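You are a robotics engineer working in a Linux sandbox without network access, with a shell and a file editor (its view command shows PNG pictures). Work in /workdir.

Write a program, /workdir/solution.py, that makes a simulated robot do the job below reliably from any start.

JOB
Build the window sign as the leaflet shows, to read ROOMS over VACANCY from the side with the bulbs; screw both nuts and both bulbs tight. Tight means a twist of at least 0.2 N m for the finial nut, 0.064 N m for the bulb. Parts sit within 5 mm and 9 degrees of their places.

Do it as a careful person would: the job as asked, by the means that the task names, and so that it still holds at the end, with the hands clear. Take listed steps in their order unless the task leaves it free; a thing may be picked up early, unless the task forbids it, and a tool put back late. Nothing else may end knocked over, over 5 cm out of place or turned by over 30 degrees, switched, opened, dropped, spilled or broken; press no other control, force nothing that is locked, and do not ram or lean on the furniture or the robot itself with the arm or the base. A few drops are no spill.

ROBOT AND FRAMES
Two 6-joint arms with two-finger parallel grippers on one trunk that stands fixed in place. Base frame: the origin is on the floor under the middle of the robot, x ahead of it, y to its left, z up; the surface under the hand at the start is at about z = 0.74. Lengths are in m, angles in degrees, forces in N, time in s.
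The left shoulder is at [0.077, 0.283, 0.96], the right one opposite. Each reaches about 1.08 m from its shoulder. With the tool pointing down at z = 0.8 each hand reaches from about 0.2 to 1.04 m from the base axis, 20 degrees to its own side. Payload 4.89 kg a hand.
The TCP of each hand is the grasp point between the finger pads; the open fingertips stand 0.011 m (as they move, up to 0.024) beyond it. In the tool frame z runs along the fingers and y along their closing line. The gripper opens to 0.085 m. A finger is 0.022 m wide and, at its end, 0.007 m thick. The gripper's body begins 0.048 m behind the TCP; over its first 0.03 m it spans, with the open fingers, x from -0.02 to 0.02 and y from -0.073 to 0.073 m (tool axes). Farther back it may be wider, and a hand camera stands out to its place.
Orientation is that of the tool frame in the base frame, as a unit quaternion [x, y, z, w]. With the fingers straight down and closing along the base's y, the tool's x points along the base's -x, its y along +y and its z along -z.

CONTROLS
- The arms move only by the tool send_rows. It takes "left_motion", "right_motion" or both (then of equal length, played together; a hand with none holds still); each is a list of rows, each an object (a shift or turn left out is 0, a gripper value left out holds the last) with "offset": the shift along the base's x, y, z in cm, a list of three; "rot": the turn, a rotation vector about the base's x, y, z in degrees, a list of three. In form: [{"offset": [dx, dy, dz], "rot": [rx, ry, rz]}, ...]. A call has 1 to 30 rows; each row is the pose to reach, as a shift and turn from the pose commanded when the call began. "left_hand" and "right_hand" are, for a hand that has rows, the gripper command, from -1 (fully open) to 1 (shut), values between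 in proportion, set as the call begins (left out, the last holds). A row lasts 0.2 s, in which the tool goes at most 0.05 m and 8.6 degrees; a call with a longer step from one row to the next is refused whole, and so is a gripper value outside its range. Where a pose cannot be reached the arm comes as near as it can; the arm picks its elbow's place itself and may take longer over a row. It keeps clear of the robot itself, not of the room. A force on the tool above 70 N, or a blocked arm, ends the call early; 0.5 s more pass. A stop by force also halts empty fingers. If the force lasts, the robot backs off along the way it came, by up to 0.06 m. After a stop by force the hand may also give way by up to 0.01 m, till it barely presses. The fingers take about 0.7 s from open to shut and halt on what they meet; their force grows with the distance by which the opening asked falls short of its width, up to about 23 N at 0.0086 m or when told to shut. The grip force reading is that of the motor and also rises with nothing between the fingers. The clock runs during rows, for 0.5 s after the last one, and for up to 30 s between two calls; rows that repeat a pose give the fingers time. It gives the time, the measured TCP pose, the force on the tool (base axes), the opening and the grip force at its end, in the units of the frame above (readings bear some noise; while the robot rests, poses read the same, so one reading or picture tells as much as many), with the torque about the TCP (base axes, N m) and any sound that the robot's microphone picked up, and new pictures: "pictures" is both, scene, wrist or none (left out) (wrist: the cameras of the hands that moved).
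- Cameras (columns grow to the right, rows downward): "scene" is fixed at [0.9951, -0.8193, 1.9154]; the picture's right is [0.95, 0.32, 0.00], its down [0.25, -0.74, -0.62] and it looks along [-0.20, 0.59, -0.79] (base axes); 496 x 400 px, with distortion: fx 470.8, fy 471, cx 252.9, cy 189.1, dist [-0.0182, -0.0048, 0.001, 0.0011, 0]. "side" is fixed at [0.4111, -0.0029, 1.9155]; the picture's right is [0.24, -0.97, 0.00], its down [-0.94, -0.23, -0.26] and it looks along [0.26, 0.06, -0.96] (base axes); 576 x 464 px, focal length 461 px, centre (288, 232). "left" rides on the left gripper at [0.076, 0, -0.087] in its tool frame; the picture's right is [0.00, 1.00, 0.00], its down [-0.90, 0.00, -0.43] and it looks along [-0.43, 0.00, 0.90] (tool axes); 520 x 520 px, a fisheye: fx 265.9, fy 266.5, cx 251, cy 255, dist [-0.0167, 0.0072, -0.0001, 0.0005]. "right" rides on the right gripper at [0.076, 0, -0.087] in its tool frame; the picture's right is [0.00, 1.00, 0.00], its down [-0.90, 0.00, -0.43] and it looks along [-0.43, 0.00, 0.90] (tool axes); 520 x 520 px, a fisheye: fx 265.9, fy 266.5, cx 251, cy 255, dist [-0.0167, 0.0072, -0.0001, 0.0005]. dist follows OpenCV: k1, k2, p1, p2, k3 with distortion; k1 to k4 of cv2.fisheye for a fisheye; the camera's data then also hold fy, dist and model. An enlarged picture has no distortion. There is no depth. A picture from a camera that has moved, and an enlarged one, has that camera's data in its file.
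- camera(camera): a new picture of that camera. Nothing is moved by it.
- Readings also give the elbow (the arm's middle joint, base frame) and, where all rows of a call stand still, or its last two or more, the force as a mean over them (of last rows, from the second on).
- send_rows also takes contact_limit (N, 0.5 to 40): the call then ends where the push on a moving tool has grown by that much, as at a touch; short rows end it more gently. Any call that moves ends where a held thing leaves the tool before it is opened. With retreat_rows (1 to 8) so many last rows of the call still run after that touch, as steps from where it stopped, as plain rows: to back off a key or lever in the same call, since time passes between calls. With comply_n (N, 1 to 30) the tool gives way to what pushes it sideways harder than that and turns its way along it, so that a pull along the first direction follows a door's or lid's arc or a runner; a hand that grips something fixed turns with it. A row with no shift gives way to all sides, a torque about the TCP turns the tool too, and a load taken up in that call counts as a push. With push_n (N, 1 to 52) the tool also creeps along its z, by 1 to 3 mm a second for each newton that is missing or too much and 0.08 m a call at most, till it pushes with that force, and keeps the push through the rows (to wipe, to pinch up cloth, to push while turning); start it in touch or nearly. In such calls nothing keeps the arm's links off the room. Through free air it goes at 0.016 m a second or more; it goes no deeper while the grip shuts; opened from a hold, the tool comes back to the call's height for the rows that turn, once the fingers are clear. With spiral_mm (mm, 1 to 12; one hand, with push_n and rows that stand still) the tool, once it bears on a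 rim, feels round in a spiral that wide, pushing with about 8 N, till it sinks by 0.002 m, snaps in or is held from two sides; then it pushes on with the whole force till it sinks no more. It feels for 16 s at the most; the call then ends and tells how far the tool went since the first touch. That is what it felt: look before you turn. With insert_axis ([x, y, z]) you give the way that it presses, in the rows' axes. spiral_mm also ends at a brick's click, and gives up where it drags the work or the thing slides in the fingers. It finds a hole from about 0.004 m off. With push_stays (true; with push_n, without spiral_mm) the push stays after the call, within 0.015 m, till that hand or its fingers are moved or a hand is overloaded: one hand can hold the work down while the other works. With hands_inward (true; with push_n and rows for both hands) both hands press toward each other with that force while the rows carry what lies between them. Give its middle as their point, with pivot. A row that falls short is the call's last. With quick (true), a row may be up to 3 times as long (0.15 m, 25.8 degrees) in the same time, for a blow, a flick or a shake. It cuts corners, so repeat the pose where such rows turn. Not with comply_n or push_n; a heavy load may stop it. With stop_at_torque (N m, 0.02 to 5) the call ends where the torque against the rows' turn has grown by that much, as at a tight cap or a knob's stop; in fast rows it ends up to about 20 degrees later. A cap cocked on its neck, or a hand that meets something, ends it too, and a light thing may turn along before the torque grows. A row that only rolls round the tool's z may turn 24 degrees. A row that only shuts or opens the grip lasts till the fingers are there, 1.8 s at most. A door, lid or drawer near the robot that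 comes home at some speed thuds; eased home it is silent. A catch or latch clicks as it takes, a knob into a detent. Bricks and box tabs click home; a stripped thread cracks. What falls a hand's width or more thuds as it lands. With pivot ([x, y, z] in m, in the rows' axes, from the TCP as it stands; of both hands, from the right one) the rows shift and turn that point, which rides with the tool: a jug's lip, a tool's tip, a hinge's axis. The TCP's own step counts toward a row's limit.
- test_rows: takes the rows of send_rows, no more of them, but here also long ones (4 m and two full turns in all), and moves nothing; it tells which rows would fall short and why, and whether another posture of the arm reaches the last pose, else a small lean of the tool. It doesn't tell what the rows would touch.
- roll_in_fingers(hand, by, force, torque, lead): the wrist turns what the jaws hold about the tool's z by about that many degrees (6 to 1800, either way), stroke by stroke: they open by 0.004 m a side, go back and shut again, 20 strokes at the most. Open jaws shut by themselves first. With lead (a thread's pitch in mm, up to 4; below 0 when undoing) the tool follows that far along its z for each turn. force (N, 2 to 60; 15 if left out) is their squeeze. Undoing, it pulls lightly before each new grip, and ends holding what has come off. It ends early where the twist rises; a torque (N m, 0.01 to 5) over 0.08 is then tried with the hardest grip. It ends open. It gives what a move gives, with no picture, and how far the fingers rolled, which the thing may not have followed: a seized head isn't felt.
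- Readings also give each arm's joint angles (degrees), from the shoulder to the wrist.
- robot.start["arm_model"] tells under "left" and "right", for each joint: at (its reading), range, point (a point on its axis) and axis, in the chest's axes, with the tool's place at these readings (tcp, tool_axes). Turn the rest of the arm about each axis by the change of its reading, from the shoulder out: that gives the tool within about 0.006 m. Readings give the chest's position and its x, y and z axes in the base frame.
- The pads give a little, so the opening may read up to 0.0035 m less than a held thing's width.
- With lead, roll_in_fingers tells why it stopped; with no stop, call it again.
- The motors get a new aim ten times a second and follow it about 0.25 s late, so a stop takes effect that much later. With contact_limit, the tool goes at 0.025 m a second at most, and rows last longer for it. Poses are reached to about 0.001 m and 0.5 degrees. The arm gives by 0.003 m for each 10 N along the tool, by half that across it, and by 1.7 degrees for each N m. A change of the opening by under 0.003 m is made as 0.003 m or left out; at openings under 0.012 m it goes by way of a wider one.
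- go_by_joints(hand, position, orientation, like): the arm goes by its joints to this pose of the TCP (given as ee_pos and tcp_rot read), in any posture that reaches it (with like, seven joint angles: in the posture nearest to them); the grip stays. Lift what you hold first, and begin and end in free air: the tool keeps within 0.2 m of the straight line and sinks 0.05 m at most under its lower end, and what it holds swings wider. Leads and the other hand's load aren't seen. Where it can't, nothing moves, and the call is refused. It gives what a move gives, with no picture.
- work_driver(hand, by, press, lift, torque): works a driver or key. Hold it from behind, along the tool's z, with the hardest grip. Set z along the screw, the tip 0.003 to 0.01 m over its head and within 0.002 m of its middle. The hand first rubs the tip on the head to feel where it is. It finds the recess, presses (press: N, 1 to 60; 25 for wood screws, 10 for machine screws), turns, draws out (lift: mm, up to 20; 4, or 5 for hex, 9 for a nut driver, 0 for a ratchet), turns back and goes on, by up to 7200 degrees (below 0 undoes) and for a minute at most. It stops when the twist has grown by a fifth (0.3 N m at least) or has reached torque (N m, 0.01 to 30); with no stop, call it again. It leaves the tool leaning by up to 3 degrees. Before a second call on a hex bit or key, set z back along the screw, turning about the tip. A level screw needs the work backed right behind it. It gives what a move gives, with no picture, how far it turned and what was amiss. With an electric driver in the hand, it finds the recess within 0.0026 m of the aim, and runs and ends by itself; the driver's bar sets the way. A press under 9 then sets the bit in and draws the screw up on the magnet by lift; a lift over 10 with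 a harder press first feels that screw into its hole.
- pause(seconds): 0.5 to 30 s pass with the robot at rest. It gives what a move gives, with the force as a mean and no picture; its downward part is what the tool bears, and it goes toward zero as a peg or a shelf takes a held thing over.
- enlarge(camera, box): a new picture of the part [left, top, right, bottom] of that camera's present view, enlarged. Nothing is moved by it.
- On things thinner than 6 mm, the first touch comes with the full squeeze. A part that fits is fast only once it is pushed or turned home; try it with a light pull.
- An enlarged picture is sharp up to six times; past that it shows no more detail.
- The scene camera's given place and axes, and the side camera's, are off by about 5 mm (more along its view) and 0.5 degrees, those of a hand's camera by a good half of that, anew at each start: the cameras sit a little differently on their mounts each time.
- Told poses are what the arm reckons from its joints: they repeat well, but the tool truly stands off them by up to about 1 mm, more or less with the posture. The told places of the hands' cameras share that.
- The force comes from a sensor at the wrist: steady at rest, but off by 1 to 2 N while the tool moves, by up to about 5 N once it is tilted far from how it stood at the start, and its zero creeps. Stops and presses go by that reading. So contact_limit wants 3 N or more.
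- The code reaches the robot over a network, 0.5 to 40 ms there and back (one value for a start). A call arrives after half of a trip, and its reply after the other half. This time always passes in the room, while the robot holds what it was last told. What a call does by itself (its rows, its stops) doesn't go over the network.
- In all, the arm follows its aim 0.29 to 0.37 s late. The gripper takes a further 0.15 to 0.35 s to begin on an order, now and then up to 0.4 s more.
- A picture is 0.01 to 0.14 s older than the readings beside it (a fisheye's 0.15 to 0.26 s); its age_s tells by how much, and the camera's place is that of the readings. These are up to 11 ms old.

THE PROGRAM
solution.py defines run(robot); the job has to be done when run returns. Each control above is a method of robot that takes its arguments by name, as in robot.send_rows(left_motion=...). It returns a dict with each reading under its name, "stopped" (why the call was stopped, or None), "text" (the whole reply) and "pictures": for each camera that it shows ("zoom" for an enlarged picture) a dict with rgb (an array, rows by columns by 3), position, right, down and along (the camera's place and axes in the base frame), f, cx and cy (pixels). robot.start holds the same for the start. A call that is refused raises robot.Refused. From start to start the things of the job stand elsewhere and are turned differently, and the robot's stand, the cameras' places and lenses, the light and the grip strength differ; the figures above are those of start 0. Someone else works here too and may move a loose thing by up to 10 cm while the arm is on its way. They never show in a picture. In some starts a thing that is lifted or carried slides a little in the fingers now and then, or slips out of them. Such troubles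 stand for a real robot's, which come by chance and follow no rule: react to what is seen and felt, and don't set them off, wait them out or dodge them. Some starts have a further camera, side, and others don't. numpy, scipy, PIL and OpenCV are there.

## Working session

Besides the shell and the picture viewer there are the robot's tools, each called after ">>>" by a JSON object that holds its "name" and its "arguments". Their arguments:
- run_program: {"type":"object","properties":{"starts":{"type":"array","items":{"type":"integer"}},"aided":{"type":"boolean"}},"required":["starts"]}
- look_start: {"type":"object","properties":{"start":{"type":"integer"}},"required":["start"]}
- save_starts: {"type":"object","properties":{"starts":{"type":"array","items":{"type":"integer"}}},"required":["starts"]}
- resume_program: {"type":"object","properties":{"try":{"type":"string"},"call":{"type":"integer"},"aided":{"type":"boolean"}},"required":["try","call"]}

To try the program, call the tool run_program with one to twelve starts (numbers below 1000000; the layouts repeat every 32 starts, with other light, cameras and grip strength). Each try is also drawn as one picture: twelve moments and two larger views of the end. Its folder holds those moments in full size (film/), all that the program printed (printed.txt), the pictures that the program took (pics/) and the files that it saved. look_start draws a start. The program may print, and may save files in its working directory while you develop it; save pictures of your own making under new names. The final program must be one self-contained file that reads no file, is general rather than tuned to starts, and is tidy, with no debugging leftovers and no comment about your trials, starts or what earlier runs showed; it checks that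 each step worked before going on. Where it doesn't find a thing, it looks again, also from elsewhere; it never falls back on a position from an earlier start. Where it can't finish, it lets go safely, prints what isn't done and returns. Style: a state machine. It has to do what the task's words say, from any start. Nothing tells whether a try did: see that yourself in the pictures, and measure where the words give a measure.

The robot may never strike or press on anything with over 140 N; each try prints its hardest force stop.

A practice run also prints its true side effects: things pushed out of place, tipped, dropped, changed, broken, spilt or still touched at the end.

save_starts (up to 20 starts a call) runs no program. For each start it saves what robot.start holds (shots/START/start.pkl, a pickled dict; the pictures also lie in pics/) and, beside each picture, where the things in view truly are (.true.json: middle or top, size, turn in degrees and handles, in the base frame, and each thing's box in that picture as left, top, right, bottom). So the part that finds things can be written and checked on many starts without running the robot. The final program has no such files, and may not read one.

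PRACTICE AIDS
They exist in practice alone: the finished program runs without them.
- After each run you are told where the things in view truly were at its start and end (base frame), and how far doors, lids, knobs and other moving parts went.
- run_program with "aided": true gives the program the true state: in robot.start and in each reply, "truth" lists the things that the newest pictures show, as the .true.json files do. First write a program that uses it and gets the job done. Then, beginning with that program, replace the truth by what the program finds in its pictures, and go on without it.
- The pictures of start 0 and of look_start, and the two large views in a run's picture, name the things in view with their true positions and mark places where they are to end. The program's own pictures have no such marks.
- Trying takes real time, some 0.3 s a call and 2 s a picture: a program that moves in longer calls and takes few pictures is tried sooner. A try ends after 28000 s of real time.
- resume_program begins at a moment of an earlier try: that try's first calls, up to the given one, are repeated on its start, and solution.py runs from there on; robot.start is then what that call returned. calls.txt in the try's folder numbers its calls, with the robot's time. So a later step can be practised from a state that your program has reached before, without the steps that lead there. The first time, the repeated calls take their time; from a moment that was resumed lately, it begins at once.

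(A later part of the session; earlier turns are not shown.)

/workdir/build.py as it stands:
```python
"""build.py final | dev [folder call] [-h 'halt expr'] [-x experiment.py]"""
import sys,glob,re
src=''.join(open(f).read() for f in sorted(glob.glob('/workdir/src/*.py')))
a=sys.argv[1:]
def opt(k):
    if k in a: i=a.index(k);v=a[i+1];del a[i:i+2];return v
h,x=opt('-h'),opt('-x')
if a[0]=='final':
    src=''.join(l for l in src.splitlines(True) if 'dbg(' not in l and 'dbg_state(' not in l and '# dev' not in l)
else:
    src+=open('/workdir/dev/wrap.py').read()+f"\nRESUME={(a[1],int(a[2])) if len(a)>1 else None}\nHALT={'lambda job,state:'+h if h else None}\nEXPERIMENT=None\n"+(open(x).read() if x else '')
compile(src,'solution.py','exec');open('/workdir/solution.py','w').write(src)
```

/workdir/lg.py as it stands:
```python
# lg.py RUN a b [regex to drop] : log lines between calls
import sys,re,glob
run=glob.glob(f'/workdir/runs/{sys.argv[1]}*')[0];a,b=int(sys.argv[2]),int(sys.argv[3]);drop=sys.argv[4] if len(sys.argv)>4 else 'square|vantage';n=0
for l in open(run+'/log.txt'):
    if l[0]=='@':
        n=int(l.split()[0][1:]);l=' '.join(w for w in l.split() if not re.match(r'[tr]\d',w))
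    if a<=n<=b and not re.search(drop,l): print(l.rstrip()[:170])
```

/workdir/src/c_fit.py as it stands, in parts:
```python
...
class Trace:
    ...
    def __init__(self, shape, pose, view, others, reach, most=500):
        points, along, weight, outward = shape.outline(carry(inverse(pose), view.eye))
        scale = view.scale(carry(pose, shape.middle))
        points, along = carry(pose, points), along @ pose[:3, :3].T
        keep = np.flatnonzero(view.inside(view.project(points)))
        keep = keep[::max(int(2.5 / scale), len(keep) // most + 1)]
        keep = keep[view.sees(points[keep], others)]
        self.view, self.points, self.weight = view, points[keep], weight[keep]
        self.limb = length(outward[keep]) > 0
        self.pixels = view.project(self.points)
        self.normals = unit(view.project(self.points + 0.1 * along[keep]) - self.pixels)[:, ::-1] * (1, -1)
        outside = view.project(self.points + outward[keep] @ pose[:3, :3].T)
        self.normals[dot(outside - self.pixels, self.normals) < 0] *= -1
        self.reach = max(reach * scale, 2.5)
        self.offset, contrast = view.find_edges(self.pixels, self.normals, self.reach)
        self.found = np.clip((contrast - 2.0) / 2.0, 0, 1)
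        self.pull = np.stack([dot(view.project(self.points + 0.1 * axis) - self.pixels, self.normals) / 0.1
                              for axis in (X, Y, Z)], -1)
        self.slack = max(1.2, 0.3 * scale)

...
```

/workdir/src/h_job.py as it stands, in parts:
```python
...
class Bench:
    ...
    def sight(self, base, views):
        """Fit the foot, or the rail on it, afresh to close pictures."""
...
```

```bash
cd /workdir && sed -i 's/self.view, self.points, self.weight = view, points\[keep\], weight\[keep\]/self.points, self.weight = points[keep], weight[keep]/' src/c_fit.py && python build.py final && python dev/lint.py && awk 'length>120' solution.py | wc -l && python build.py dev
```

```text
write-only attrs []
undefined set()
longest [(34, 'tighten'), (30, 'draw_out'), (29, 'route'), (25, 'insert'), (25, 'deliver'), (24, 'recover')]
no docstring ['foot_shape', 'board_shape', 'box', '__init__', '__init__', 'layer', '__init__']
0
```

>>> {"name": "run_program", "arguments": {"starts": [200,201,202,203,204,205,206,207]}}

```text
start 200: the program ran to its end; ended at 2052 s after 848 calls; force stops 0; side effects: none; picture: runs/038_start200/film.png
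truly, at the start (base frame, m): sign foot middle [0.808, -0.136, 0.803], turned -91.0 degrees; letter v tile middle [0.604, -0.077, 0.772], turned -118.0 degrees; letter a tile middle [0.679, 0.303, 0.772], turned -75.0 degrees; letter c tile middle [0.689, 0.194, 0.772], turned -10.0 degrees; letter a tile middle [0.865, 0.294, 0.772], turned -79.0 degrees; letter n tile middle [0.535, 0.307, 0.772], turned -7.0 degrees; letter c tile middle [0.896, 0.193, 0.772], turned 67.0 degrees; letter y tile middle [0.662, 0.409, 0.772], turned 16.0 degrees; top rail middle [0.539, -0.123, 0.75], turned -93.0 degrees; rooms board middle [0.94, -0.5, 0.786], turned -106.0 degrees; pillar middle [0.598, -0.161, 0.773], turned -177.0 degrees; pillar middle [0.596, -0.359, 0.773], turned 115.0 degrees; finial nut middle [0.655, -0.629, 0.754], turned 47.0 degrees; bulb middle [0.694, -0.322, 0.752], turned -38.0 degrees; finial nut middle [0.518, -0.359, 0.754], turned -6.0 degrees; bulb middle [0.823, -0.453, 0.752], turned -147.0 degrees
truly, at the end (base frame, m): sign foot middle [0.807, -0.136, 0.803], turned -91.0 degrees; letter v tile middle [0.828, -0.001, 0.8], turned -91.0 degrees; letter a tile middle [0.828, -0.047, 0.8], turned -91.0 degrees; letter c tile middle [0.824, -0.227, 0.8], turned -91.0 degrees; letter a tile middle [0.826, -0.136, 0.8], turned -91.0 degrees; letter n tile middle [0.826, -0.182, 0.8], turned -91.0 degrees; letter c tile middle [0.826, -0.092, 0.8], turned -91.0 degrees; letter y tile middle [0.824, -0.272, 0.8], turned -91.0 degrees; top rail middle [0.826, -0.136, 0.844], turned -91.0 degrees; rooms board middle [0.826, -0.135, 0.883], turned -91.0 degrees; pillar middle [0.83, 0.046, 0.801], turned 129.0 degrees; pillar middle [0.823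, -0.319, 0.801], turned 40.0 degrees; finial nut middle [0.83, 0.046, 0.868], turned -34.0 degrees; bulb middle [0.771, -0.317, 0.794], turned -76.0 degrees; finial nut middle [0.823, -0.318, 0.868], turned -24.0 degrees; bulb middle [0.778, 0.047, 0.794], turned 170.0 degrees
[848] The sign is built.
real 1486 calls 848 pics 254

start 201: the program ran to its end; ended at 1752 s after 713 calls; force stops 0; side effects: none; picture: runs/038_start201/film.png
truly, at the start (base frame, m): sign foot middle [0.692, 0.009, 0.803], turned -94.0 degrees; letter v tile middle [0.805, 0.101, 0.772], turned -24.0 degrees; letter a tile middle [0.794, 0.204, 0.772], turned -79.0 degrees; letter c tile middle [0.507, 0.542, 0.772], turned -143.0 degrees; letter a tile middle [0.464, 0.288, 0.772], turned 135.0 degrees; letter n tile middle [0.584, 0.05, 0.772], turned 168.0 degrees; letter c tile middle [0.485, 0.439, 0.772], turned -67.0 degrees; letter y tile middle [0.595, 0.495, 0.772], turned 75.0 degrees; top rail middle [0.511, -0.073, 0.75], turned -96.0 degrees; rooms board middle [0.857, -0.341, 0.786], turned -80.0 degrees; pillar middle [0.51, -0.343, 0.773], turned -52.0 degrees; pillar middle [0.691, -0.415, 0.773], turned 70.0 degrees; finial nut middle [0.681, -0.252, 0.754], turned 50.0 degrees; bulb middle [0.558, -0.518, 0.752], turned -85.0 degrees; finial nut middle [0.496, -0.457, 0.754], turned 134.0 degrees; bulb middle [0.639, -0.504, 0.752], turned -106.0 degrees
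truly, at the end (base frame, m): sign foot middle [0.691, 0.01, 0.803], turned -94.0 degrees; letter v tile middle [0.72, 0.142, 0.8], turned -94.0 degrees; letter a tile middle [0.71, 0.009, 0.8], turned -94.0 degrees; letter c tile middle [0.713, 0.054, 0.8], turned -94.0 degrees; letter a tile middle [0.717, 0.098, 0.8], turned -94.0 degrees; letter n tile middle [0.707, -0.036, 0.8], turned -94.0 degrees; letter c tile middle [0.703, -0.082, 0.8], turned -94.0 degrees; letter y tile middle [0.701, -0.127, 0.8], turned -94.0 degrees; top rail middle [0.71, 0.009, 0.844], turned -94.0 degrees; rooms board middle [0.71, 0.009, 0.883], turned -94.0 degrees; pillar middle [0.698, -0.173, 0.801], turned 30.0 degrees; pillar middle [0.723, 0.189, 0.801], turned -22.0 degrees; finial nut middle [0.724, 0.19, 0.868], turned 76.0 degrees; bulb middle [0.672, 0.193, 0.794], turned -119.0 degrees; finial nut middle [0.698, -0.173, 0.868], turned 129.0 degrees; bulb middle [0.646, -0.17, 0.794], turned -151.0 degrees
[713] The sign is built.
real 1297 calls 713 pics 208

start 202: the program ran to its end; ended at 2229 s after 859 calls; force stops 0; side effects: none; picture: runs/038_start202/film.png
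truly, at the start (base frame, m): sign foot middle [0.899, -0.121, 0.803], turned -92.0 degrees; letter v tile middle [0.941, 0.216, 0.772], turned -23.0 degrees; letter a tile middle [0.715, -0.103, 0.772], turned -51.0 degrees; letter c tile middle [0.64, 0.119, 0.772], turned 152.0 degrees; letter a tile middle [0.932, 0.16, 0.772], turned 72.0 degrees; letter n tile middle [0.812, 0.329, 0.772], turned 137.0 degrees; letter c tile middle [0.8, 0.122, 0.772], turned -151.0 degrees; letter y tile middle [0.806, 0.255, 0.772], turned -76.0 degrees; top rail middle [0.657, -0.12, 0.75], turned -89.0 degrees; rooms board middle [0.869, -0.473, 0.786], turned -97.0 degrees; pillar middle [0.695, -0.44, 0.773], turned 150.0 degrees; pillar middle [0.717, -0.181, 0.773], turned -64.0 degrees; finial nut middle [0.765, -0.466, 0.754], turned -46.0 degrees; bulb middle [0.712, -0.632, 0.752], turned 15.0 degrees; finial nut middle [1.0, -0.377, 0.754], turned -97.0 degrees; bulb middle [0.776, -0.372, 0.752], turned -31.0 degrees
truly, at the end (base frame, m): sign foot middle [0.848, -0.113, 0.803], turned -92.0 degrees; letter v tile middle [0.87, 0.021, 0.8], turned -92.0 degrees; letter a tile middle [0.866, -0.114, 0.8], turned -92.0 degrees; letter c tile middle [0.869, -0.068, 0.8], turned -92.0 degrees; letter a tile middle [0.869, -0.024, 0.8], turned -92.0 degrees; letter n tile middle [0.866, -0.158, 0.8], turned -92.0 degrees; letter c tile middle [0.865, -0.203, 0.8], turned -92.0 degrees; letter y tile middle [0.863, -0.249, 0.8], turned -91.0 degrees; top rail middle [0.867, -0.114, 0.844], turned -92.0 degrees; rooms board middle [0.867, -0.114, 0.883], turned -92.0 degrees; pillar middle [0.863, -0.296, 0.801], turned 74.0 degrees; pillar middle [0.873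, 0.068, 0.801], turned -43.0 degrees; finial nut middle [0.862, -0.296, 0.868], turned -43.0 degrees; bulb middle [0.81, -0.294, 0.794], turned 119.0 degrees; finial nut middle [0.873, 0.068, 0.868], turned -72.0 degrees; bulb middle [0.821, 0.07, 0.794], turned -72.0 degrees
[859] The sign is built.
real 1652 calls 859 pics 248

start 203: the program ran to its end; ended at 1932 s after 743 calls; force stops 0; side effects: none; picture: runs/038_start203/film.png
truly, at the start (base frame, m): sign foot middle [0.837, 0.026, 0.803], turned -87.0 degrees; letter v tile middle [0.913, 0.294, 0.772], turned -11.0 degrees; letter a tile middle [0.737, 0.063, 0.772], turned 96.0 degrees; letter c tile middle [0.601, 0.407, 0.772], turned -170.0 degrees; letter a tile middle [0.583, 0.349, 0.772], turned 118.0 degrees; letter n tile middle [0.736, 0.241, 0.772], turned 118.0 degrees; letter c tile middle [0.952, -0.084, 0.772], turned -177.0 degrees; letter y tile middle [0.917, 0.407, 0.772], turned -140.0 degrees; top rail middle [0.649, -0.051, 0.75], turned -94.0 degrees; rooms board middle [0.866, -0.323, 0.786], turned -91.0 degrees; pillar middle [0.956, -0.229, 0.773], turned -156.0 degrees; pillar middle [0.572, -0.277, 0.773], turned 13.0 degrees; finial nut middle [0.672, -0.328, 0.754], turned 141.0 degrees; bulb middle [0.79, -0.397, 0.752], turned -28.0 degrees; finial nut middle [0.563, -0.159, 0.754], turned 45.0 degrees; bulb middle [0.683, -0.453, 0.752], turned -130.0 degrees
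truly, at the end (base frame, m): sign foot middle [0.837, 0.026, 0.803], turned -87.0 degrees; letter v tile middle [0.85, 0.161, 0.8], turned -87.0 degrees; letter a tile middle [0.856, 0.028, 0.8], turned -88.0 degrees; letter c tile middle [0.854, 0.072, 0.8], turned -87.0 degrees; letter a tile middle [0.852, 0.117, 0.8], turned -87.0 degrees; letter n tile middle [0.858, -0.018, 0.8], turned -87.0 degrees; letter c tile middle [0.861, -0.062, 0.8], turned -87.0 degrees; letter y tile middle [0.862, -0.107, 0.8], turned -87.0 degrees; top rail middle [0.857, 0.027, 0.844], turned -87.0 degrees; rooms board middle [0.858, 0.027, 0.883], turned -87.0 degrees; pillar middle [0.865, -0.155, 0.801], turned -118.0 degrees; pillar middle [0.848, 0.209, 0.801], turned -30.0 degrees; finial nut middle [0.848, 0.209, 0.868], turned 61.0 degrees; bulb middle [0.796, 0.207, 0.794], turned -72.0 degrees; finial nut middle [0.865, -0.155, 0.868], turned 15.0 degrees; bulb middle [0.813, -0.157, 0.794], turned -144.0 degrees
[743] The sign is built.
real 1458 calls 743 pics 215

start 204: the program ran to its end; ended at 1880 s after 733 calls; force stops 0; side effects: none; picture: runs/038_start204/film.png
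truly, at the start (base frame, m): sign foot middle [0.797, 0.004, 0.803], turned -93.0 degrees; letter v tile middle [1.011, 0.288, 0.772], turned -14.0 degrees; letter a tile middle [0.668, 0.21, 0.772], turned 47.0 degrees; letter c tile middle [0.903, 0.457, 0.772], turned -132.0 degrees; letter a tile middle [0.756, 0.409, 0.772], turned -28.0 degrees; letter n tile middle [0.772, 0.561, 0.772], turned -59.0 degrees; letter c tile middle [0.952, 0.265, 0.772], turned -68.0 degrees; letter y tile middle [0.906, 0.17, 0.772], turned 32.0 degrees; top rail middle [0.585, 0.027, 0.75], turned -90.0 degrees; rooms board middle [0.925, -0.348, 0.786], turned -95.0 degrees; pillar middle [0.85, -0.315, 0.773], turned 146.0 degrees; pillar middle [0.9, -0.201, 0.773], turned 96.0 degrees; finial nut middle [0.694, -0.015, 0.754], turned 86.0 degrees; bulb middle [0.715, -0.284, 0.752], turned -126.0 degrees; finial nut middle [0.796, -0.321, 0.754], turned -106.0 degrees; bulb middle [0.628, -0.018, 0.752], turned -174.0 degrees
truly, at the end (base frame, m): sign foot middle [0.796, 0.004, 0.803], turned -92.0 degrees; letter v tile middle [0.821, 0.138, 0.8], turned -92.0 degrees; letter a tile middle [0.815, 0.002, 0.8], turned -92.0 degrees; letter c tile middle [0.817, 0.048, 0.8], turned -92.0 degrees; letter a tile middle [0.819, 0.092, 0.8], turned -92.0 degrees; letter n tile middle [0.813, -0.043, 0.8], turned -92.0 degrees; letter c tile middle [0.812, -0.087, 0.8], turned -92.0 degrees; letter y tile middle [0.81, -0.131, 0.8], turned -92.0 degrees; top rail middle [0.816, 0.003, 0.844], turned -93.0 degrees; rooms board middle [0.816, 0.003, 0.883], turned -93.0 degrees; pillar middle [0.809, -0.179, 0.801], turned -134.0 degrees; pillar middle [0.824, 0.185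, 0.801], turned 76.0 degrees; finial nut middle [0.809, -0.179, 0.868], turned 38.0 degrees; bulb middle [0.771, 0.187, 0.794], turned -121.0 degrees; finial nut middle [0.823, 0.185, 0.868], turned 128.0 degrees; bulb middle [0.757, -0.177, 0.794], turned 119.0 degrees
[733] The sign is built.
real 1420 calls 733 pics 214

start 205: the program ran to its end; ended at 2148 s after 852 calls; force stops 0; side effects: none; picture: runs/038_start205/film.png
truly, at the start (base frame, m): sign foot middle [0.693, -0.026, 0.803], turned -89.0 degrees; letter v tile middle [0.708, 0.451, 0.772], turned 123.0 degrees; letter a tile middle [0.483, 0.214, 0.772], turned -43.0 degrees; letter c tile middle [0.65, 0.25, 0.772], turned 171.0 degrees; letter a tile middle [0.575, 0.455, 0.772], turned -14.0 degrees; letter n tile middle [0.835, 0.218, 0.772], turned 112.0 degrees; letter c tile middle [0.671, 0.296, 0.772], turned 83.0 degrees; letter y tile middle [0.497, 0.398, 0.772], turned 118.0 degrees; top rail middle [0.538, -0.025, 0.75], turned -109.0 degrees; rooms board middle [0.768, -0.385, 0.786], turned -90.0 degrees; pillar middle [0.827, -0.306, 0.773], turned 137.0 degrees; pillar middle [0.68, -0.267, 0.773], turned -160.0 degrees; finial nut middle [0.814, -0.074, 0.754], turned -38.0 degrees; bulb middle [0.699, -0.324, 0.752], turned 133.0 degrees; finial nut middle [0.624, -0.547, 0.754], turned 69.0 degrees; bulb middle [0.839, -0.375, 0.752], turned -77.0 degrees
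truly, at the end (base frame, m): sign foot middle [0.692, -0.026, 0.803], turned -89.0 degrees; letter v tile middle [0.71, 0.11, 0.8], turned -89.0 degrees; letter a tile middle [0.712, -0.026, 0.8], turned -90.0 degrees; letter c tile middle [0.712, -0.116, 0.8], turned -89.0 degrees; letter a tile middle [0.711, 0.064, 0.8], turned -90.0 degrees; letter n tile middle [0.711, -0.071, 0.8], turned -89.0 degrees; letter c tile middle [0.711, 0.019, 0.8], turned -89.0 degrees; letter y tile middle [0.713, -0.161, 0.8], turned -90.0 degrees; top rail middle [0.712, -0.025, 0.844], turned -90.0 degrees; rooms board middle [0.711, -0.026, 0.883], turned -90.0 degrees; pillar middle [0.711, 0.156, 0.801], turned 135.0 degrees; pillar middle [0.714, -0.207, 0.801], turned -139.0 degrees; finial nut middle [0.711, 0.156, 0.868], turned -83.0 degrees; bulb middle [0.662, -0.208, 0.794], turned 126.0 degrees; finial nut middle [0.714, -0.208, 0.868], turned 72.0 degrees; bulb middle [0.659, 0.156, 0.794], turned -120.0 degrees
[459] approach: stopped in row 10 (left hand): the held thing left the tool; the commanded pose is now the measured one
[567] approach: stopped in row 10 (right hand): the held thing left the tool; the commanded pose is now the measured one
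[852] The sign is built.
real 1578 calls 852 pics 256

start 206: the program ran to its end; ended at 1931 s after 745 calls; force stops 0; side effects: none; picture: runs/038_start206/film.png
truly, at the start (base frame, m): sign foot middle [0.724, -0.039, 0.803], turned -91.0 degrees; letter v tile middle [0.829, -0.057, 0.772], turned -33.0 degrees; letter a tile middle [0.487, 0.198, 0.772], turned -143.0 degrees; letter c tile middle [0.5, 0.36, 0.772], turned -37.0 degrees; letter a tile middle [0.648, 0.289, 0.772], turned 134.0 degrees; letter n tile middle [0.841, 0.248, 0.772], turned 62.0 degrees; letter c tile middle [0.856, 0.156, 0.772], turned 25.0 degrees; letter y tile middle [0.624, 0.431, 0.772], turned -61.0 degrees; top rail middle [0.546, -0.061, 0.75], turned 81.0 degrees; rooms board middle [0.862, -0.34, 0.786], turned -113.0 degrees; pillar middle [0.535, -0.342, 0.773], turned 74.0 degrees; pillar middle [0.626, -0.113, 0.773], turned 163.0 degrees; finial nut middle [0.591, -0.355, 0.754], turned -109.0 degrees; bulb middle [0.578, -0.532, 0.752], turned 141.0 degrees; finial nut middle [0.748, -0.327, 0.754], turned -149.0 degrees; bulb middle [0.475, -0.424, 0.752], turned -46.0 degrees
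truly, at the end (base frame, m): sign foot middle [0.724, -0.039, 0.803], turned -91.0 degrees; letter v tile middle [0.746, 0.095, 0.8], turned -91.0 degrees; letter a tile middle [0.745, 0.051, 0.8], turned -92.0 degrees; letter c tile middle [0.741, -0.129, 0.8], turned -91.0 degrees; letter a tile middle [0.744, -0.039, 0.8], turned -92.0 degrees; letter n tile middle [0.742, -0.085, 0.8], turned -92.0 degrees; letter c tile middle [0.745, 0.005, 0.8], turned -92.0 degrees; letter y tile middle [0.74, -0.175, 0.8], turned -92.0 degrees; top rail middle [0.743, -0.039, 0.844], turned 89.0 degrees; rooms board middle [0.744, -0.039, 0.883], turned -91.0 degrees; pillar middle [0.739, -0.221, 0.801], turned 165.0 degrees; pillar middle [0.748, 0.142, 0.801], turned 98.0 degrees; finial nut middle [0.739, -0.221, 0.868], turned -88.0 degrees; bulb middle [0.697, 0.144, 0.794], turned 164.0 degrees; finial nut middle [0.749, 0.143, 0.868], turned -137.0 degrees; bulb middle [0.687, -0.22, 0.794], turned -146.0 degrees
[540] pick: the nut is not where it was
[745] The sign is built.
real 1482 calls 745 pics 223

start 207: the program ran to its end; ended at 1937 s after 757 calls; force stops 0; side effects: none; picture: runs/038_start207/film.png
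truly, at the start (base frame, m): sign foot middle [0.854, -0.007, 0.803], turned -89.0 degrees; letter v tile middle [0.643, 0.343, 0.772], turned 129.0 degrees; letter a tile middle [0.796, 0.261, 0.772], turned -53.0 degrees; letter c tile middle [0.686, 0.507, 0.772], turned -159.0 degrees; letter a tile middle [0.949, 0.198, 0.772], turned -135.0 degrees; letter n tile middle [0.763, 0.492, 0.772], turned 18.0 degrees; letter c tile middle [0.791, 0.374, 0.772], turned 34.0 degrees; letter y tile middle [0.741, 0.097, 0.772], turned -66.0 degrees; top rail middle [0.667, -0.041, 0.75], turned -86.0 degrees; rooms board middle [0.982, -0.343, 0.786], turned -73.0 degrees; pillar middle [0.667, -0.338, 0.773], turned 122.0 degrees; pillar middle [0.733, -0.182, 0.773], turned 101.0 degrees; finial nut middle [0.832, -0.3, 0.754], turned -169.0 degrees; bulb middle [1.01, -0.203, 0.752], turned 78.0 degrees; finial nut middle [0.691, -0.46, 0.754], turned -14.0 degrees; bulb middle [0.837, -0.429, 0.752], turned -14.0 degrees
truly, at the end (base frame, m): sign foot middle [0.854, -0.007, 0.803], turned -89.0 degrees; letter v tile middle [0.871, 0.128, 0.8], turned -89.0 degrees; letter a tile middle [0.872, 0.083, 0.8], turned -89.0 degrees; letter c tile middle [0.873, 0.039, 0.8], turned -89.0 degrees; letter a tile middle [0.873, -0.007, 0.8], turned -89.0 degrees; letter n tile middle [0.874, -0.051, 0.8], turned -89.0 degrees; letter c tile middle [0.875, -0.097, 0.8], turned -89.0 degrees; letter y tile middle [0.876, -0.141, 0.8], turned -89.0 degrees; top rail middle [0.874, -0.006, 0.844], turned 91.0 degrees; rooms board middle [0.874, -0.006, 0.883], turned -89.0 degrees; pillar middle [0.878, -0.189, 0.801], turned -144.0 degrees; pillar middle [0.871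, 0.175, 0.801], turned -133.0 degrees; finial nut middle [0.871, 0.175, 0.868], turned 87.0 degrees; bulb middle [0.819, 0.174, 0.794], turned -63.0 degrees; finial nut middle [0.878, -0.189, 0.868], turned 38.0 degrees; bulb middle [0.826, -0.19, 0.794], turned -148.0 degrees
[757] The sign is built.
real 1449 calls 757 pics 220
```

```bash
cd /workdir && grep -h "^  rolled" runs/03[78]_start*/log.txt | awk '{printf "%s/%s/%s %s | ", $2,$3,$4,$6$7$8$9$10$11$12$13$14$15$16} NR%2==0{print ""}' | sed 's/thetwistatthewristrosetothetorqueasked/OK/g' | cut -c1-150 | head -40; grep -n "roll_in" runs/038_start200/calls.txt | tail -3 | cut -c1-400; grep -h SOUND runs/03[78]_start*/log.txt | sort | uniq -c
```

```text
1079.00/1218.92/0.13 OKfor | 1060.00/993.40/0.13 OKfor | 
2220.00/2513.09/0.32 OKfor | 2152.00/2298.02/0.32 OKfor | 
1068.00/1113.58/0.13 OKfor | 1068.00/1010.59/0.13 OKfor | 
2220.00/2497.85/0.32 OKfor | 2151.00/2420.25/0.32 OKfor | 
1068.00/1115.53/0.13 OKfor | 1068.00/938.04/0.12 OKfor | 
2220.00/2337.53/0.32 OKfor | 2220.00/2719.63/0.32 OKfor | 
1069.00/1109.39/0.13 OKfor | 1060.00/1252.79/0.13 OKfor | 
2220.00/2695.40/0.32 OKfor | 2220.00/2007.45/0.29 OKfor | 
1069.00/1064.37/0.13 OKfor | 1069.00/1203.54/0.13 OKfor | 
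2151.00/2362.88/0.32 OKfor | 2220.00/2000.52/0.29 OKfor | 
1070.00/1006.78/0.13 OKfor | 1070.00/1133.20/0.13 OKfor | 
2220.00/2558.46/0.32 OKfor | 2151.00/2130.26/0.32 OKfor | 
1076.00/1107.24/0.13 OKfor | 1070.00/1184.46/0.13 OKfor | 
2220.00/2228.50/0.32 OKfor | 2220.00/2176.74/0.32 OKfor | 
1070.00/1166.27/0.13 OKfor | 1070.00/1121.44/0.13 OKfor | 
2220.00/2338.07/0.32 OKfor | 2151.00/2327.44/0.32 OKfor | 
1076.00/937.51/0.12 OKfor | 1068.00/1081.23/0.13 OKfor | 
2151.00/2355.61/0.32 OKfor | 2151.00/2113.62/0.32 OKfor | 
1070.00/1137.50/0.13 OKfor | 1060.00/1107.16/0.13 OKfor | 
2152.00/2363.61/0.32 OKfor | 2152.00/2021.52/0.31 OKfor | 
1067.00/1267.56/0.13 OKfor | 1067.00/1214.67/0.13 OKfor | 
2220.00/2486.97/0.32 OKfor | 2151.00/2398.04/0.32 OKfor | 
1068.00/1110.73/0.13 OKfor | 1068.00/914.84/0.12 OKfor | 
2220.00/2779.89/0.32 OKfor | 2220.00/2139.03/0.31 OKfor | 
1068.00/1181.63/0.13 OKfor | 1069.00/1113.50/0.13 OKfor | 
2151.00/2277.54/0.32 OKfor | 2151.00/1991.37/0.30 OKfor | 
1068.00/1242.89/0.13 OKfor | 1068.00/1125.65/0.13 OKfor | 
2151.00/2517.52/0.32 OKfor | 2220.00/2541.83/0.32 OKfor | 
1068.00/1075.56/0.13 OKfor | 1068.00/1078.88/0.13 OKfor | 
2220.00/2186.94/0.32 OKfor | 2151.00/2439.50/0.32 OKfor | 
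1068.00/1170.81/0.13 OKfor | 1068.00/1202.80/0.13 OKfor | 
2151.00/2424.81/0.32 OKfor | 2220.00/2117.00/0.31 OKfor | 
702:702 1793.8 s roll_in_fingers
704:704 1805.6 s roll_in_fingers
706:706 1824.4 s roll_in_fingers
      3   SOUND (heard: thud)
```

```bash
cd /workdir && python sm.py 038 2>&1 | grep -v "lowered\|glance\|plan " | cut -c1-200 | head -50
```

```text
== 038_start200 @839 p250 t2030 r1475 check_sign board 
   @757 p221 insert board | peck 1 [0.09 -0.29 -17.03] [0.02 0.11 0.07]
        " | regard [0.62 0.02 -1.17] [-0.06 3.57 -0.05] 0.75 0.88 8.00
   @779 p229 insert board | peck 2 [1.31 2.4 -18.31] [-0.19 0.15 -0.17]
   @801 p237 insert board | peck 3 [0.25 -1.88 -17.73] [0.07 0.02 0.18]
   @819 p243 approach board | sight rail [0.33 8.51 -0.21] 0.02 0.89
   @823 p245 insert board | peck 4 [-0.85 -0.07 -17.54] [-0.2 0.18 0.03]
== 038_start201 @704 p204 t1726 r1283 check_sign board 
== 038_start202 @850 p244 t2205 r1641 check_sign board 
   @56 p21 draw_foot | shift [-55 10 0] right
   @68 p23 slide foot | slid [0.21 -0.35 -0.01] -91.67 0.84 None
   @290 p79 pick tile A | regard [0.03 0.92 -0.48] [-0.05 0.2 0.1] 0.52 0.52 13.50
   @329 p93 pick tile C | regard [-6.65 -0.2 4.75] [0.16 -21.89 -0.04] 0.45 0.61 12.50
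   @339 p95 deliver tile C | regard [0.22 0 -0.04] [0.02 -0.03 0.01] 0.61 0.61 12.50
        " | regard [-0.65 -0.18 -0.07] [-0.01 -0 -0.01] 0.50 0.50 12.50
   @347 p98 approach tile C | regard [0.07 -0.19 0.36] [0.06 -0.03 -0.03] 0.51 0.51 12.50
   @351 p100 insert tile C | regard [-0.08 -0.01 0.36] [0.03 -0.07 -0.01] 0.43 0.43 12.50
        " | regard [-0.06 0.07 0.03] [0.04 0.02 -0.01] 0.47 0.47 12.50
        " | regard [-0 0.05 0.02] [0.04 0.01 -0.01] 0.45 0.45 12.50
== 038_start203 @734 p211 t1909 r1446 check_sign board 
== 038_start204 @724 p210 t1857 r1407 check_sign board 
   @63 p24 pick bulb | regard [4.84 0.49 0.41] [-0 0.41 0.12] 0.33 0.96 11.60
== 038_start205 @843 p252 t2126 r1567 check_sign board 
   @417 p131 approach tile V | regard [0.84 0.04 4.17] [0.12 -1.24 0.14] 0.79 0.95 13.70
   @458 p146 approach tile N | SOUND (heard: thud)
        " | !! approach: stopped in row 10 (left hand): the held thing left the tool; the commanded pose is now the measured one
   @566 p183 approach pillar | SOUND (heard: thud)
        " | !! approach: stopped in row 10 (right hand): the held thing left the tool; the commanded pose is now the measured one
== 038_start206 @736 p219 t1910 r1472 check_sign board 
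   @538 p175 pick nut | refit nut [590.17 -354.36 754.29] [-0.03 -0.19 -0] [0 -0 -0.02] 0.01
        " | !! pick: the nut is not where it was
   @540 p176 recover nut | gone ((nut,[590 -354 754]))
== 038_start207 @748 p216 t1914 r1437 check_sign board 
```

```bash
cd /workdir && python lg.py 038_start200 718 848 'regard \[-?0[.0-9]* -?0[.0-9]* -?0[.0-9]*\] \[-?0[.0-9]* -?0[.0-9]* ' 2>&1 | cut -c1-150 | head -75; grep -n "def board_shape" -A22 src/b_shapes.py; grep -n "def rail_shape" -A14 src/b_shapes.py
```

```text
@720 p209 plan board
  plan right board 3.35 pick (73.87,[0 -0 0]) place [825.56 -137.1 844.78] (88.80,[-0.01 0.02 0]) [0 0 46]
@720 p209 pick board
  refit board [939.88 -499.5 785.86] [-0.01 -0.02 -0.01] [0 0 0.07] 0.98
  shut 8.00 [0.3 -1.1 0.5] 31.40
@728 p211 deliver board
@728 p211 approach board
  vantage [-40 -120 40]
  sight rail [0.06 -2.52 -0.21] 0.07 0.90
@732 p213 insert board
  square 0.01
  sight rail [-0.08 -0 -0.19] 0.04 0.93
  peck 0 [-0.31 0.03 -17.72] [-0.2 0.07 -0.01]
  lowered 6.28 [0.12 0.7] [-0.47 -0.18 0.01] [0.2 -1.1 -0.7] [0.14 0.05 -0.01]
  lowered 4.38 [-0.28 1.3] [-0.95 -0.33 0.17] [0.2 -0.8 0.8] [0.07 -0.02 0]
  height 6.31
@747 p216 deliver board
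  glance [-0.06 -1.65 -0.23] [0.02 1.47 0.01] 0.95 30.73 3.03
@753 p219 approach board
  vantage [-40 -120 80]
  sight rail [-0.26 -1.85 -0.14] -0.01 0.85
@757 p221 insert board
  square -0.06
  sight rail [0.15 -0.01 -0.13] -0.04 0.91
  peck 1 [0.09 -0.29 -17.03] [0.02 0.11 0.07]
  lowered 5.38 [0.74 0.37] [-0.18 -0.05 -0.06] [0.4 -0.1 -0.7] [0.02 0.08 0]
  regard [0.62 0.02 -1.17] [-0.06 3.57 -0.05] 0.75 0.88 8.00
  height 13.41
@769 p224 deliver board
  glance [-0.35 -1.37 -0.42] [0.02 -1.47 0.01] 0.94 30.76 2.11
@775 p227 approach board
  vantage [-40 -120 40]
  sight rail [0.11 -1.85 -0.22] -0.04 0.82
@779 p229 insert board
  square -0.20
  sight rail [-0.11 0.01 -0.13] 0.04 0.87
  peck 2 [1.31 2.4 -18.31] [-0.19 0.15 -0.17]
  lowered 8.00 [-0.65 -0.24] [-0.02 0.04 -0.2] [0 -0.3 0] [0 0.06 -0.01]
  height 7.89
@791 p232 deliver board
  glance [0.08 -1.25 -0.49] [0.02 1.03 0] 0.95 30.72 1.40
@797 p235 approach board
  vantage [40 -120 40]
  sight rail [-0.17 -0.66 0.11] -0.01 0.82
@801 p237 insert board
  square 0.07
  sight rail [0.1 -0.01 0.16] -0.02 0.88
  peck 3 [0.25 -1.88 -17.73] [0.07 0.02 0.18]
  lowered 8.22 [0.54 -0.34] [0.01 -0.07 0.07] [-0.2 -0.7 0] [0.09 0.01 0]
  height 8.65
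@813 p240 deliver board
  glance [0.02 -1.44 0.35] [0.02 0.61 0] 0.95 30.81 1.16
@819 p243 approach board
  vantage [-40 -120 40]
  sight rail [0.33 8.51 -0.21] 0.02 0.89
@823 p245 insert board
  square 0.07
  sight rail [-0.2 0.02 -0.13] 0.07 0.92
  peck 4 [-0.85 -0.07 -17.54] [-0.2 0.18 0.03]
  lowered 8.98 [-0.31 -0.24] [0.41 -0.02 0.07] [0.4 -0.4 0.9] [0.03 0.04 -0.01]
  lowered 0.08 [1.29 -0.04] [0.41 -0.02 0.07] [0.2 -1.2 -0.4] [0.14 0.02 -0.01]
  height 0.72
@836 p248 inspect board
  gauge board [-0.4 -0.45 0.3] [-0.13 0.1 0.1] 0.92
@839 p250 choose board
@839 p250 check_sign board
  gauge left bulb [-0.85 -0.13 0.19] [-0.18 0.77 0] 0.92
  gauge tile V [-0.98 -0.22 -1.02] [-0.04 -0.12 0.04] 0.90
  gauge tile A [-0.46 -0.19 -1] [-0.02 -0.03 -0.03] 0.97
  gauge tile C [-0.39 0.11 -1.01] [-0.06 -0.07 0] 0.89
  gauge tile A [-1.23 0.49 -1.03] [-0.05 -0.11 -0.02] 0.59
  gauge left pillar [-1.04 -0.51 2.72] [-1.03 0.83 0] 0.82
  gauge rail [-1.38 -0.84 0.27] [0.55 -0.33 -0.05] 0.85
  gauge left nut [-1.23 0.2 -0.21] [0.91 0.68 0] 0.73
  gauge board [-0.37 0.02 0.57] [0.72 0.1 0.21] 0.93
178:def board_shape():
179-    shape = Shape('green')
180-    arc = np.linspace(0, np.pi, 17)
181-    corners = [(-89.4, 0), (89.4, 0)] + list(zip(89.4 * np.cos(arc), 54.6 + 21.45 * np.sin(arc)))
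182-    corners = [np.array([x, 0, z]) for x, z in corners]
183-    for before, start, end in zip(np.roll(corners, 1, 0), corners, np.roll(corners, -1, 0)):
184-        outward = unit(np.cross(Y, end - start))
185-        shape.straight(start - 3.4 * Y, start + 3.4 * Y, outward, unit(np.cross(Y, start - before)), 0.55, 4.0)
186-        for face in (-Y, Y):
187-            shape.straight(start + 3.4 * face, end + 3.4 * face, face, outward, 0.55)
188-    for x, height in ((90, 54.6), (70, 68), (35, 74.4)):
189-        shape.box((-x, -4, 0), (x, 4, height), weight=0)
190-    return shape.finish()
191-
192-
193-def block_shape(half_long, half_wide, pockets=(), holes=()):
194-    """A wooden holder."""
195-    shape = Shape('wood')
196-    shape.box((-half_long, -half_wide, 0), (half_long, half_wide, 16))
197-    for x, along, across in pockets:
198-        shape.opening((x - along, x + along), (-across, across), 16, 0.5)
199-    for x in holes:
200-        shape.hole((x, 0, 16), 7, weight=0.5)
165:def rail_shape():
166-    """The ends of the slot count for much, since little else tells where a held rail is along its length."""
167-    shape = Shape('brown')
168-    shape.box((-199.9, -16, 0), (199.9, 16, RAIL_HEIGHT))
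169-    shape.opening((-90.7, 90.7), (-4.6, 4.6), RAIL_HEIGHT)
170-    for x in (-90.7, 90.7):
171-        shape.straight((x, -3.5, RAIL_HEIGHT), (x, 3.5, RAIL_HEIGHT), Z, weight=2.0, spacing=0.2)
172-    for x in (-END, END):
173-        shape.hole((x, 0, RAIL_HEIGHT), 4.8)
174-        shape.hole((x, 0, 0), 4.8, -Z)
175-    return shape.finish()
176-
177-
178-def board_shape():
179-    shape = Shape('green')
```

```bash
cd /workdir && ls runs/038_start200 | grep "ov02[1-4].sight" | tr '\n' ' '; python - <<'E'
import cv2,glob,numpy as np
f=sorted(glob.glob('/workdir/runs/038_start200/ov02[1-4]?sight.jpg'))
ims=[cv2.resize(cv2.imread(x),(640,640)) for x in (f[0],f[1],f[2],f[8])]
cv2.imwrite('/tmp/a.png',np.vstack([np.hstack(ims[:2]),np.hstack(ims[2:])]))
E
grep -n "^def fit" -A32 src/c_fit.py | head -80
```

```text
ov0213sight.jpg ov0215sight.jpg ov0221sight.jpg ov0223sight.jpg ov0229sight.jpg ov0231sight.jpg ov0237sight.jpg ov0239sight.jpg ov0245sight.jpg ov0247sight.jpg 187:def fit(shape, guess, views, others=None, give=RESTING, reaches=(3, 2, 1.2, 0.7, 0.5), axes=np.eye(3)):
188-    """The pose whose edges match the views best, and the share of edges that match.
189-
190-    give is how far the pose is expected to be off the guess, as shifts along and turns about the axes.
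191-    """
192-    basis = np.kron(np.eye(2), axes)
193-    stiffness = basis @ np.diag(np.array(give, float) ** -2) @ basis.T
194-    pose = guess
195-    for reach in reaches:
196-        middle = carry(pose, shape.middle)
197-        traces = [Trace(shape, pose, view, others, reach) for view in views]
198-        drift = np.r_[middle - carry(guess, shape.middle), turn_of(pose @ inverse(guess))]
199-        pose = nudged(pose, solve_step([trace.motion(middle) for trace in traces], traces, stiffness, drift), middle)
200-    return pose, match(shape, pose, views, others)
201-
202-
203-def match(shape, pose, views, others=None):
204-    """The share of the model's edges that the views show where the pose puts them."""
205-    good, total = sum((Trace(shape, pose, view, others, 0.5).agreement() for view in views), np.zeros(2))
206-    return good / (total + 3)
207-
208-
209-def scan(shape, guess, views, others, shifts, turns):
210-    """The pose, of those that are shifted and turned about the thing's middle so, whose outline lies best."""
211-    middle, best = carry(guess, shape.middle), (-np.inf, guess)
212-    for vector in turns:
213-        pose, score, total = nudged(guess, np.r_[0, 0, 0, vector], middle), np.zeros(len(shifts)), 3.0
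214-        for view in views:
215-            trace = Trace(shape, pose, view, others, 0.5, 120)
216-            pixels, normals = view.project(trace.points + shifts[:, None]), trace.normals
217-            doubled = np.c_[normals[:, 0] ** 2 - normals[:, 1] ** 2, 2 * normals.prod(1)]
218-            within, beyond = (view.shows(shape.colour, pixels + side * normals) for side in (-3, 3))
219-            aligned = dot(view.sample(view.edge_field, pixels), doubled)
--
243:def fit_mount(foot, lens, views):
244-    """From views of the foot from all round: the share of edges that match, the foot's pose and the camera's mount."""
245-    shape, lens.mount = SHAPES['foot'], CAMERA
246-    stiffness = np.diag(np.array([30, 30, 0.05, 0.01, 0.01, 10, 3, 3, 3, 0.4, 0.4, 0.4]) ** -2.0)
247-    for reach in (13.5, 6, 2.5, 2, 1.5, 1, 0.7, 0.5, 0.5):
248-        traces, rows = [], []
249-        for view in views:
250-            seen = foot
251-            if reach > 3:
252-                seen = scan(shape, foot, [view], None, level_shifts(reach), np.outer((-0.6, 0, 0.6), Z))
253-            trace = Trace(shape, seen, view, None, min(reach, 2.5))
254-            trace.offset += dot(trace.pixels - view.project(carry(foot @ inverse(seen), trace.points)), trace.normals)
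255-            traces.append(trace)
256-            of_camera = -trace.motion(view.eye) @ np.kron(np.eye(2), view.tool[:3, :3])
257-            rows.append(np.c_[trace.motion(foot[:3, 3]), of_camera])
258-        drift = np.r_[np.zeros(6), lens.mount[:3, 3] - CAMERA[:3, 3], turn_of(lens.mount @ inverse(CAMERA))]
259-        step = solve_step(rows, traces, stiffness, drift)
260-        foot, lens.mount = nudged(foot, step[:6], foot[:3, 3]), nudged(lens.mount, step[6:], lens.mount[:3, 3])
261-    return match(shape, foot, views), foot, lens.mount
262-
263-
```

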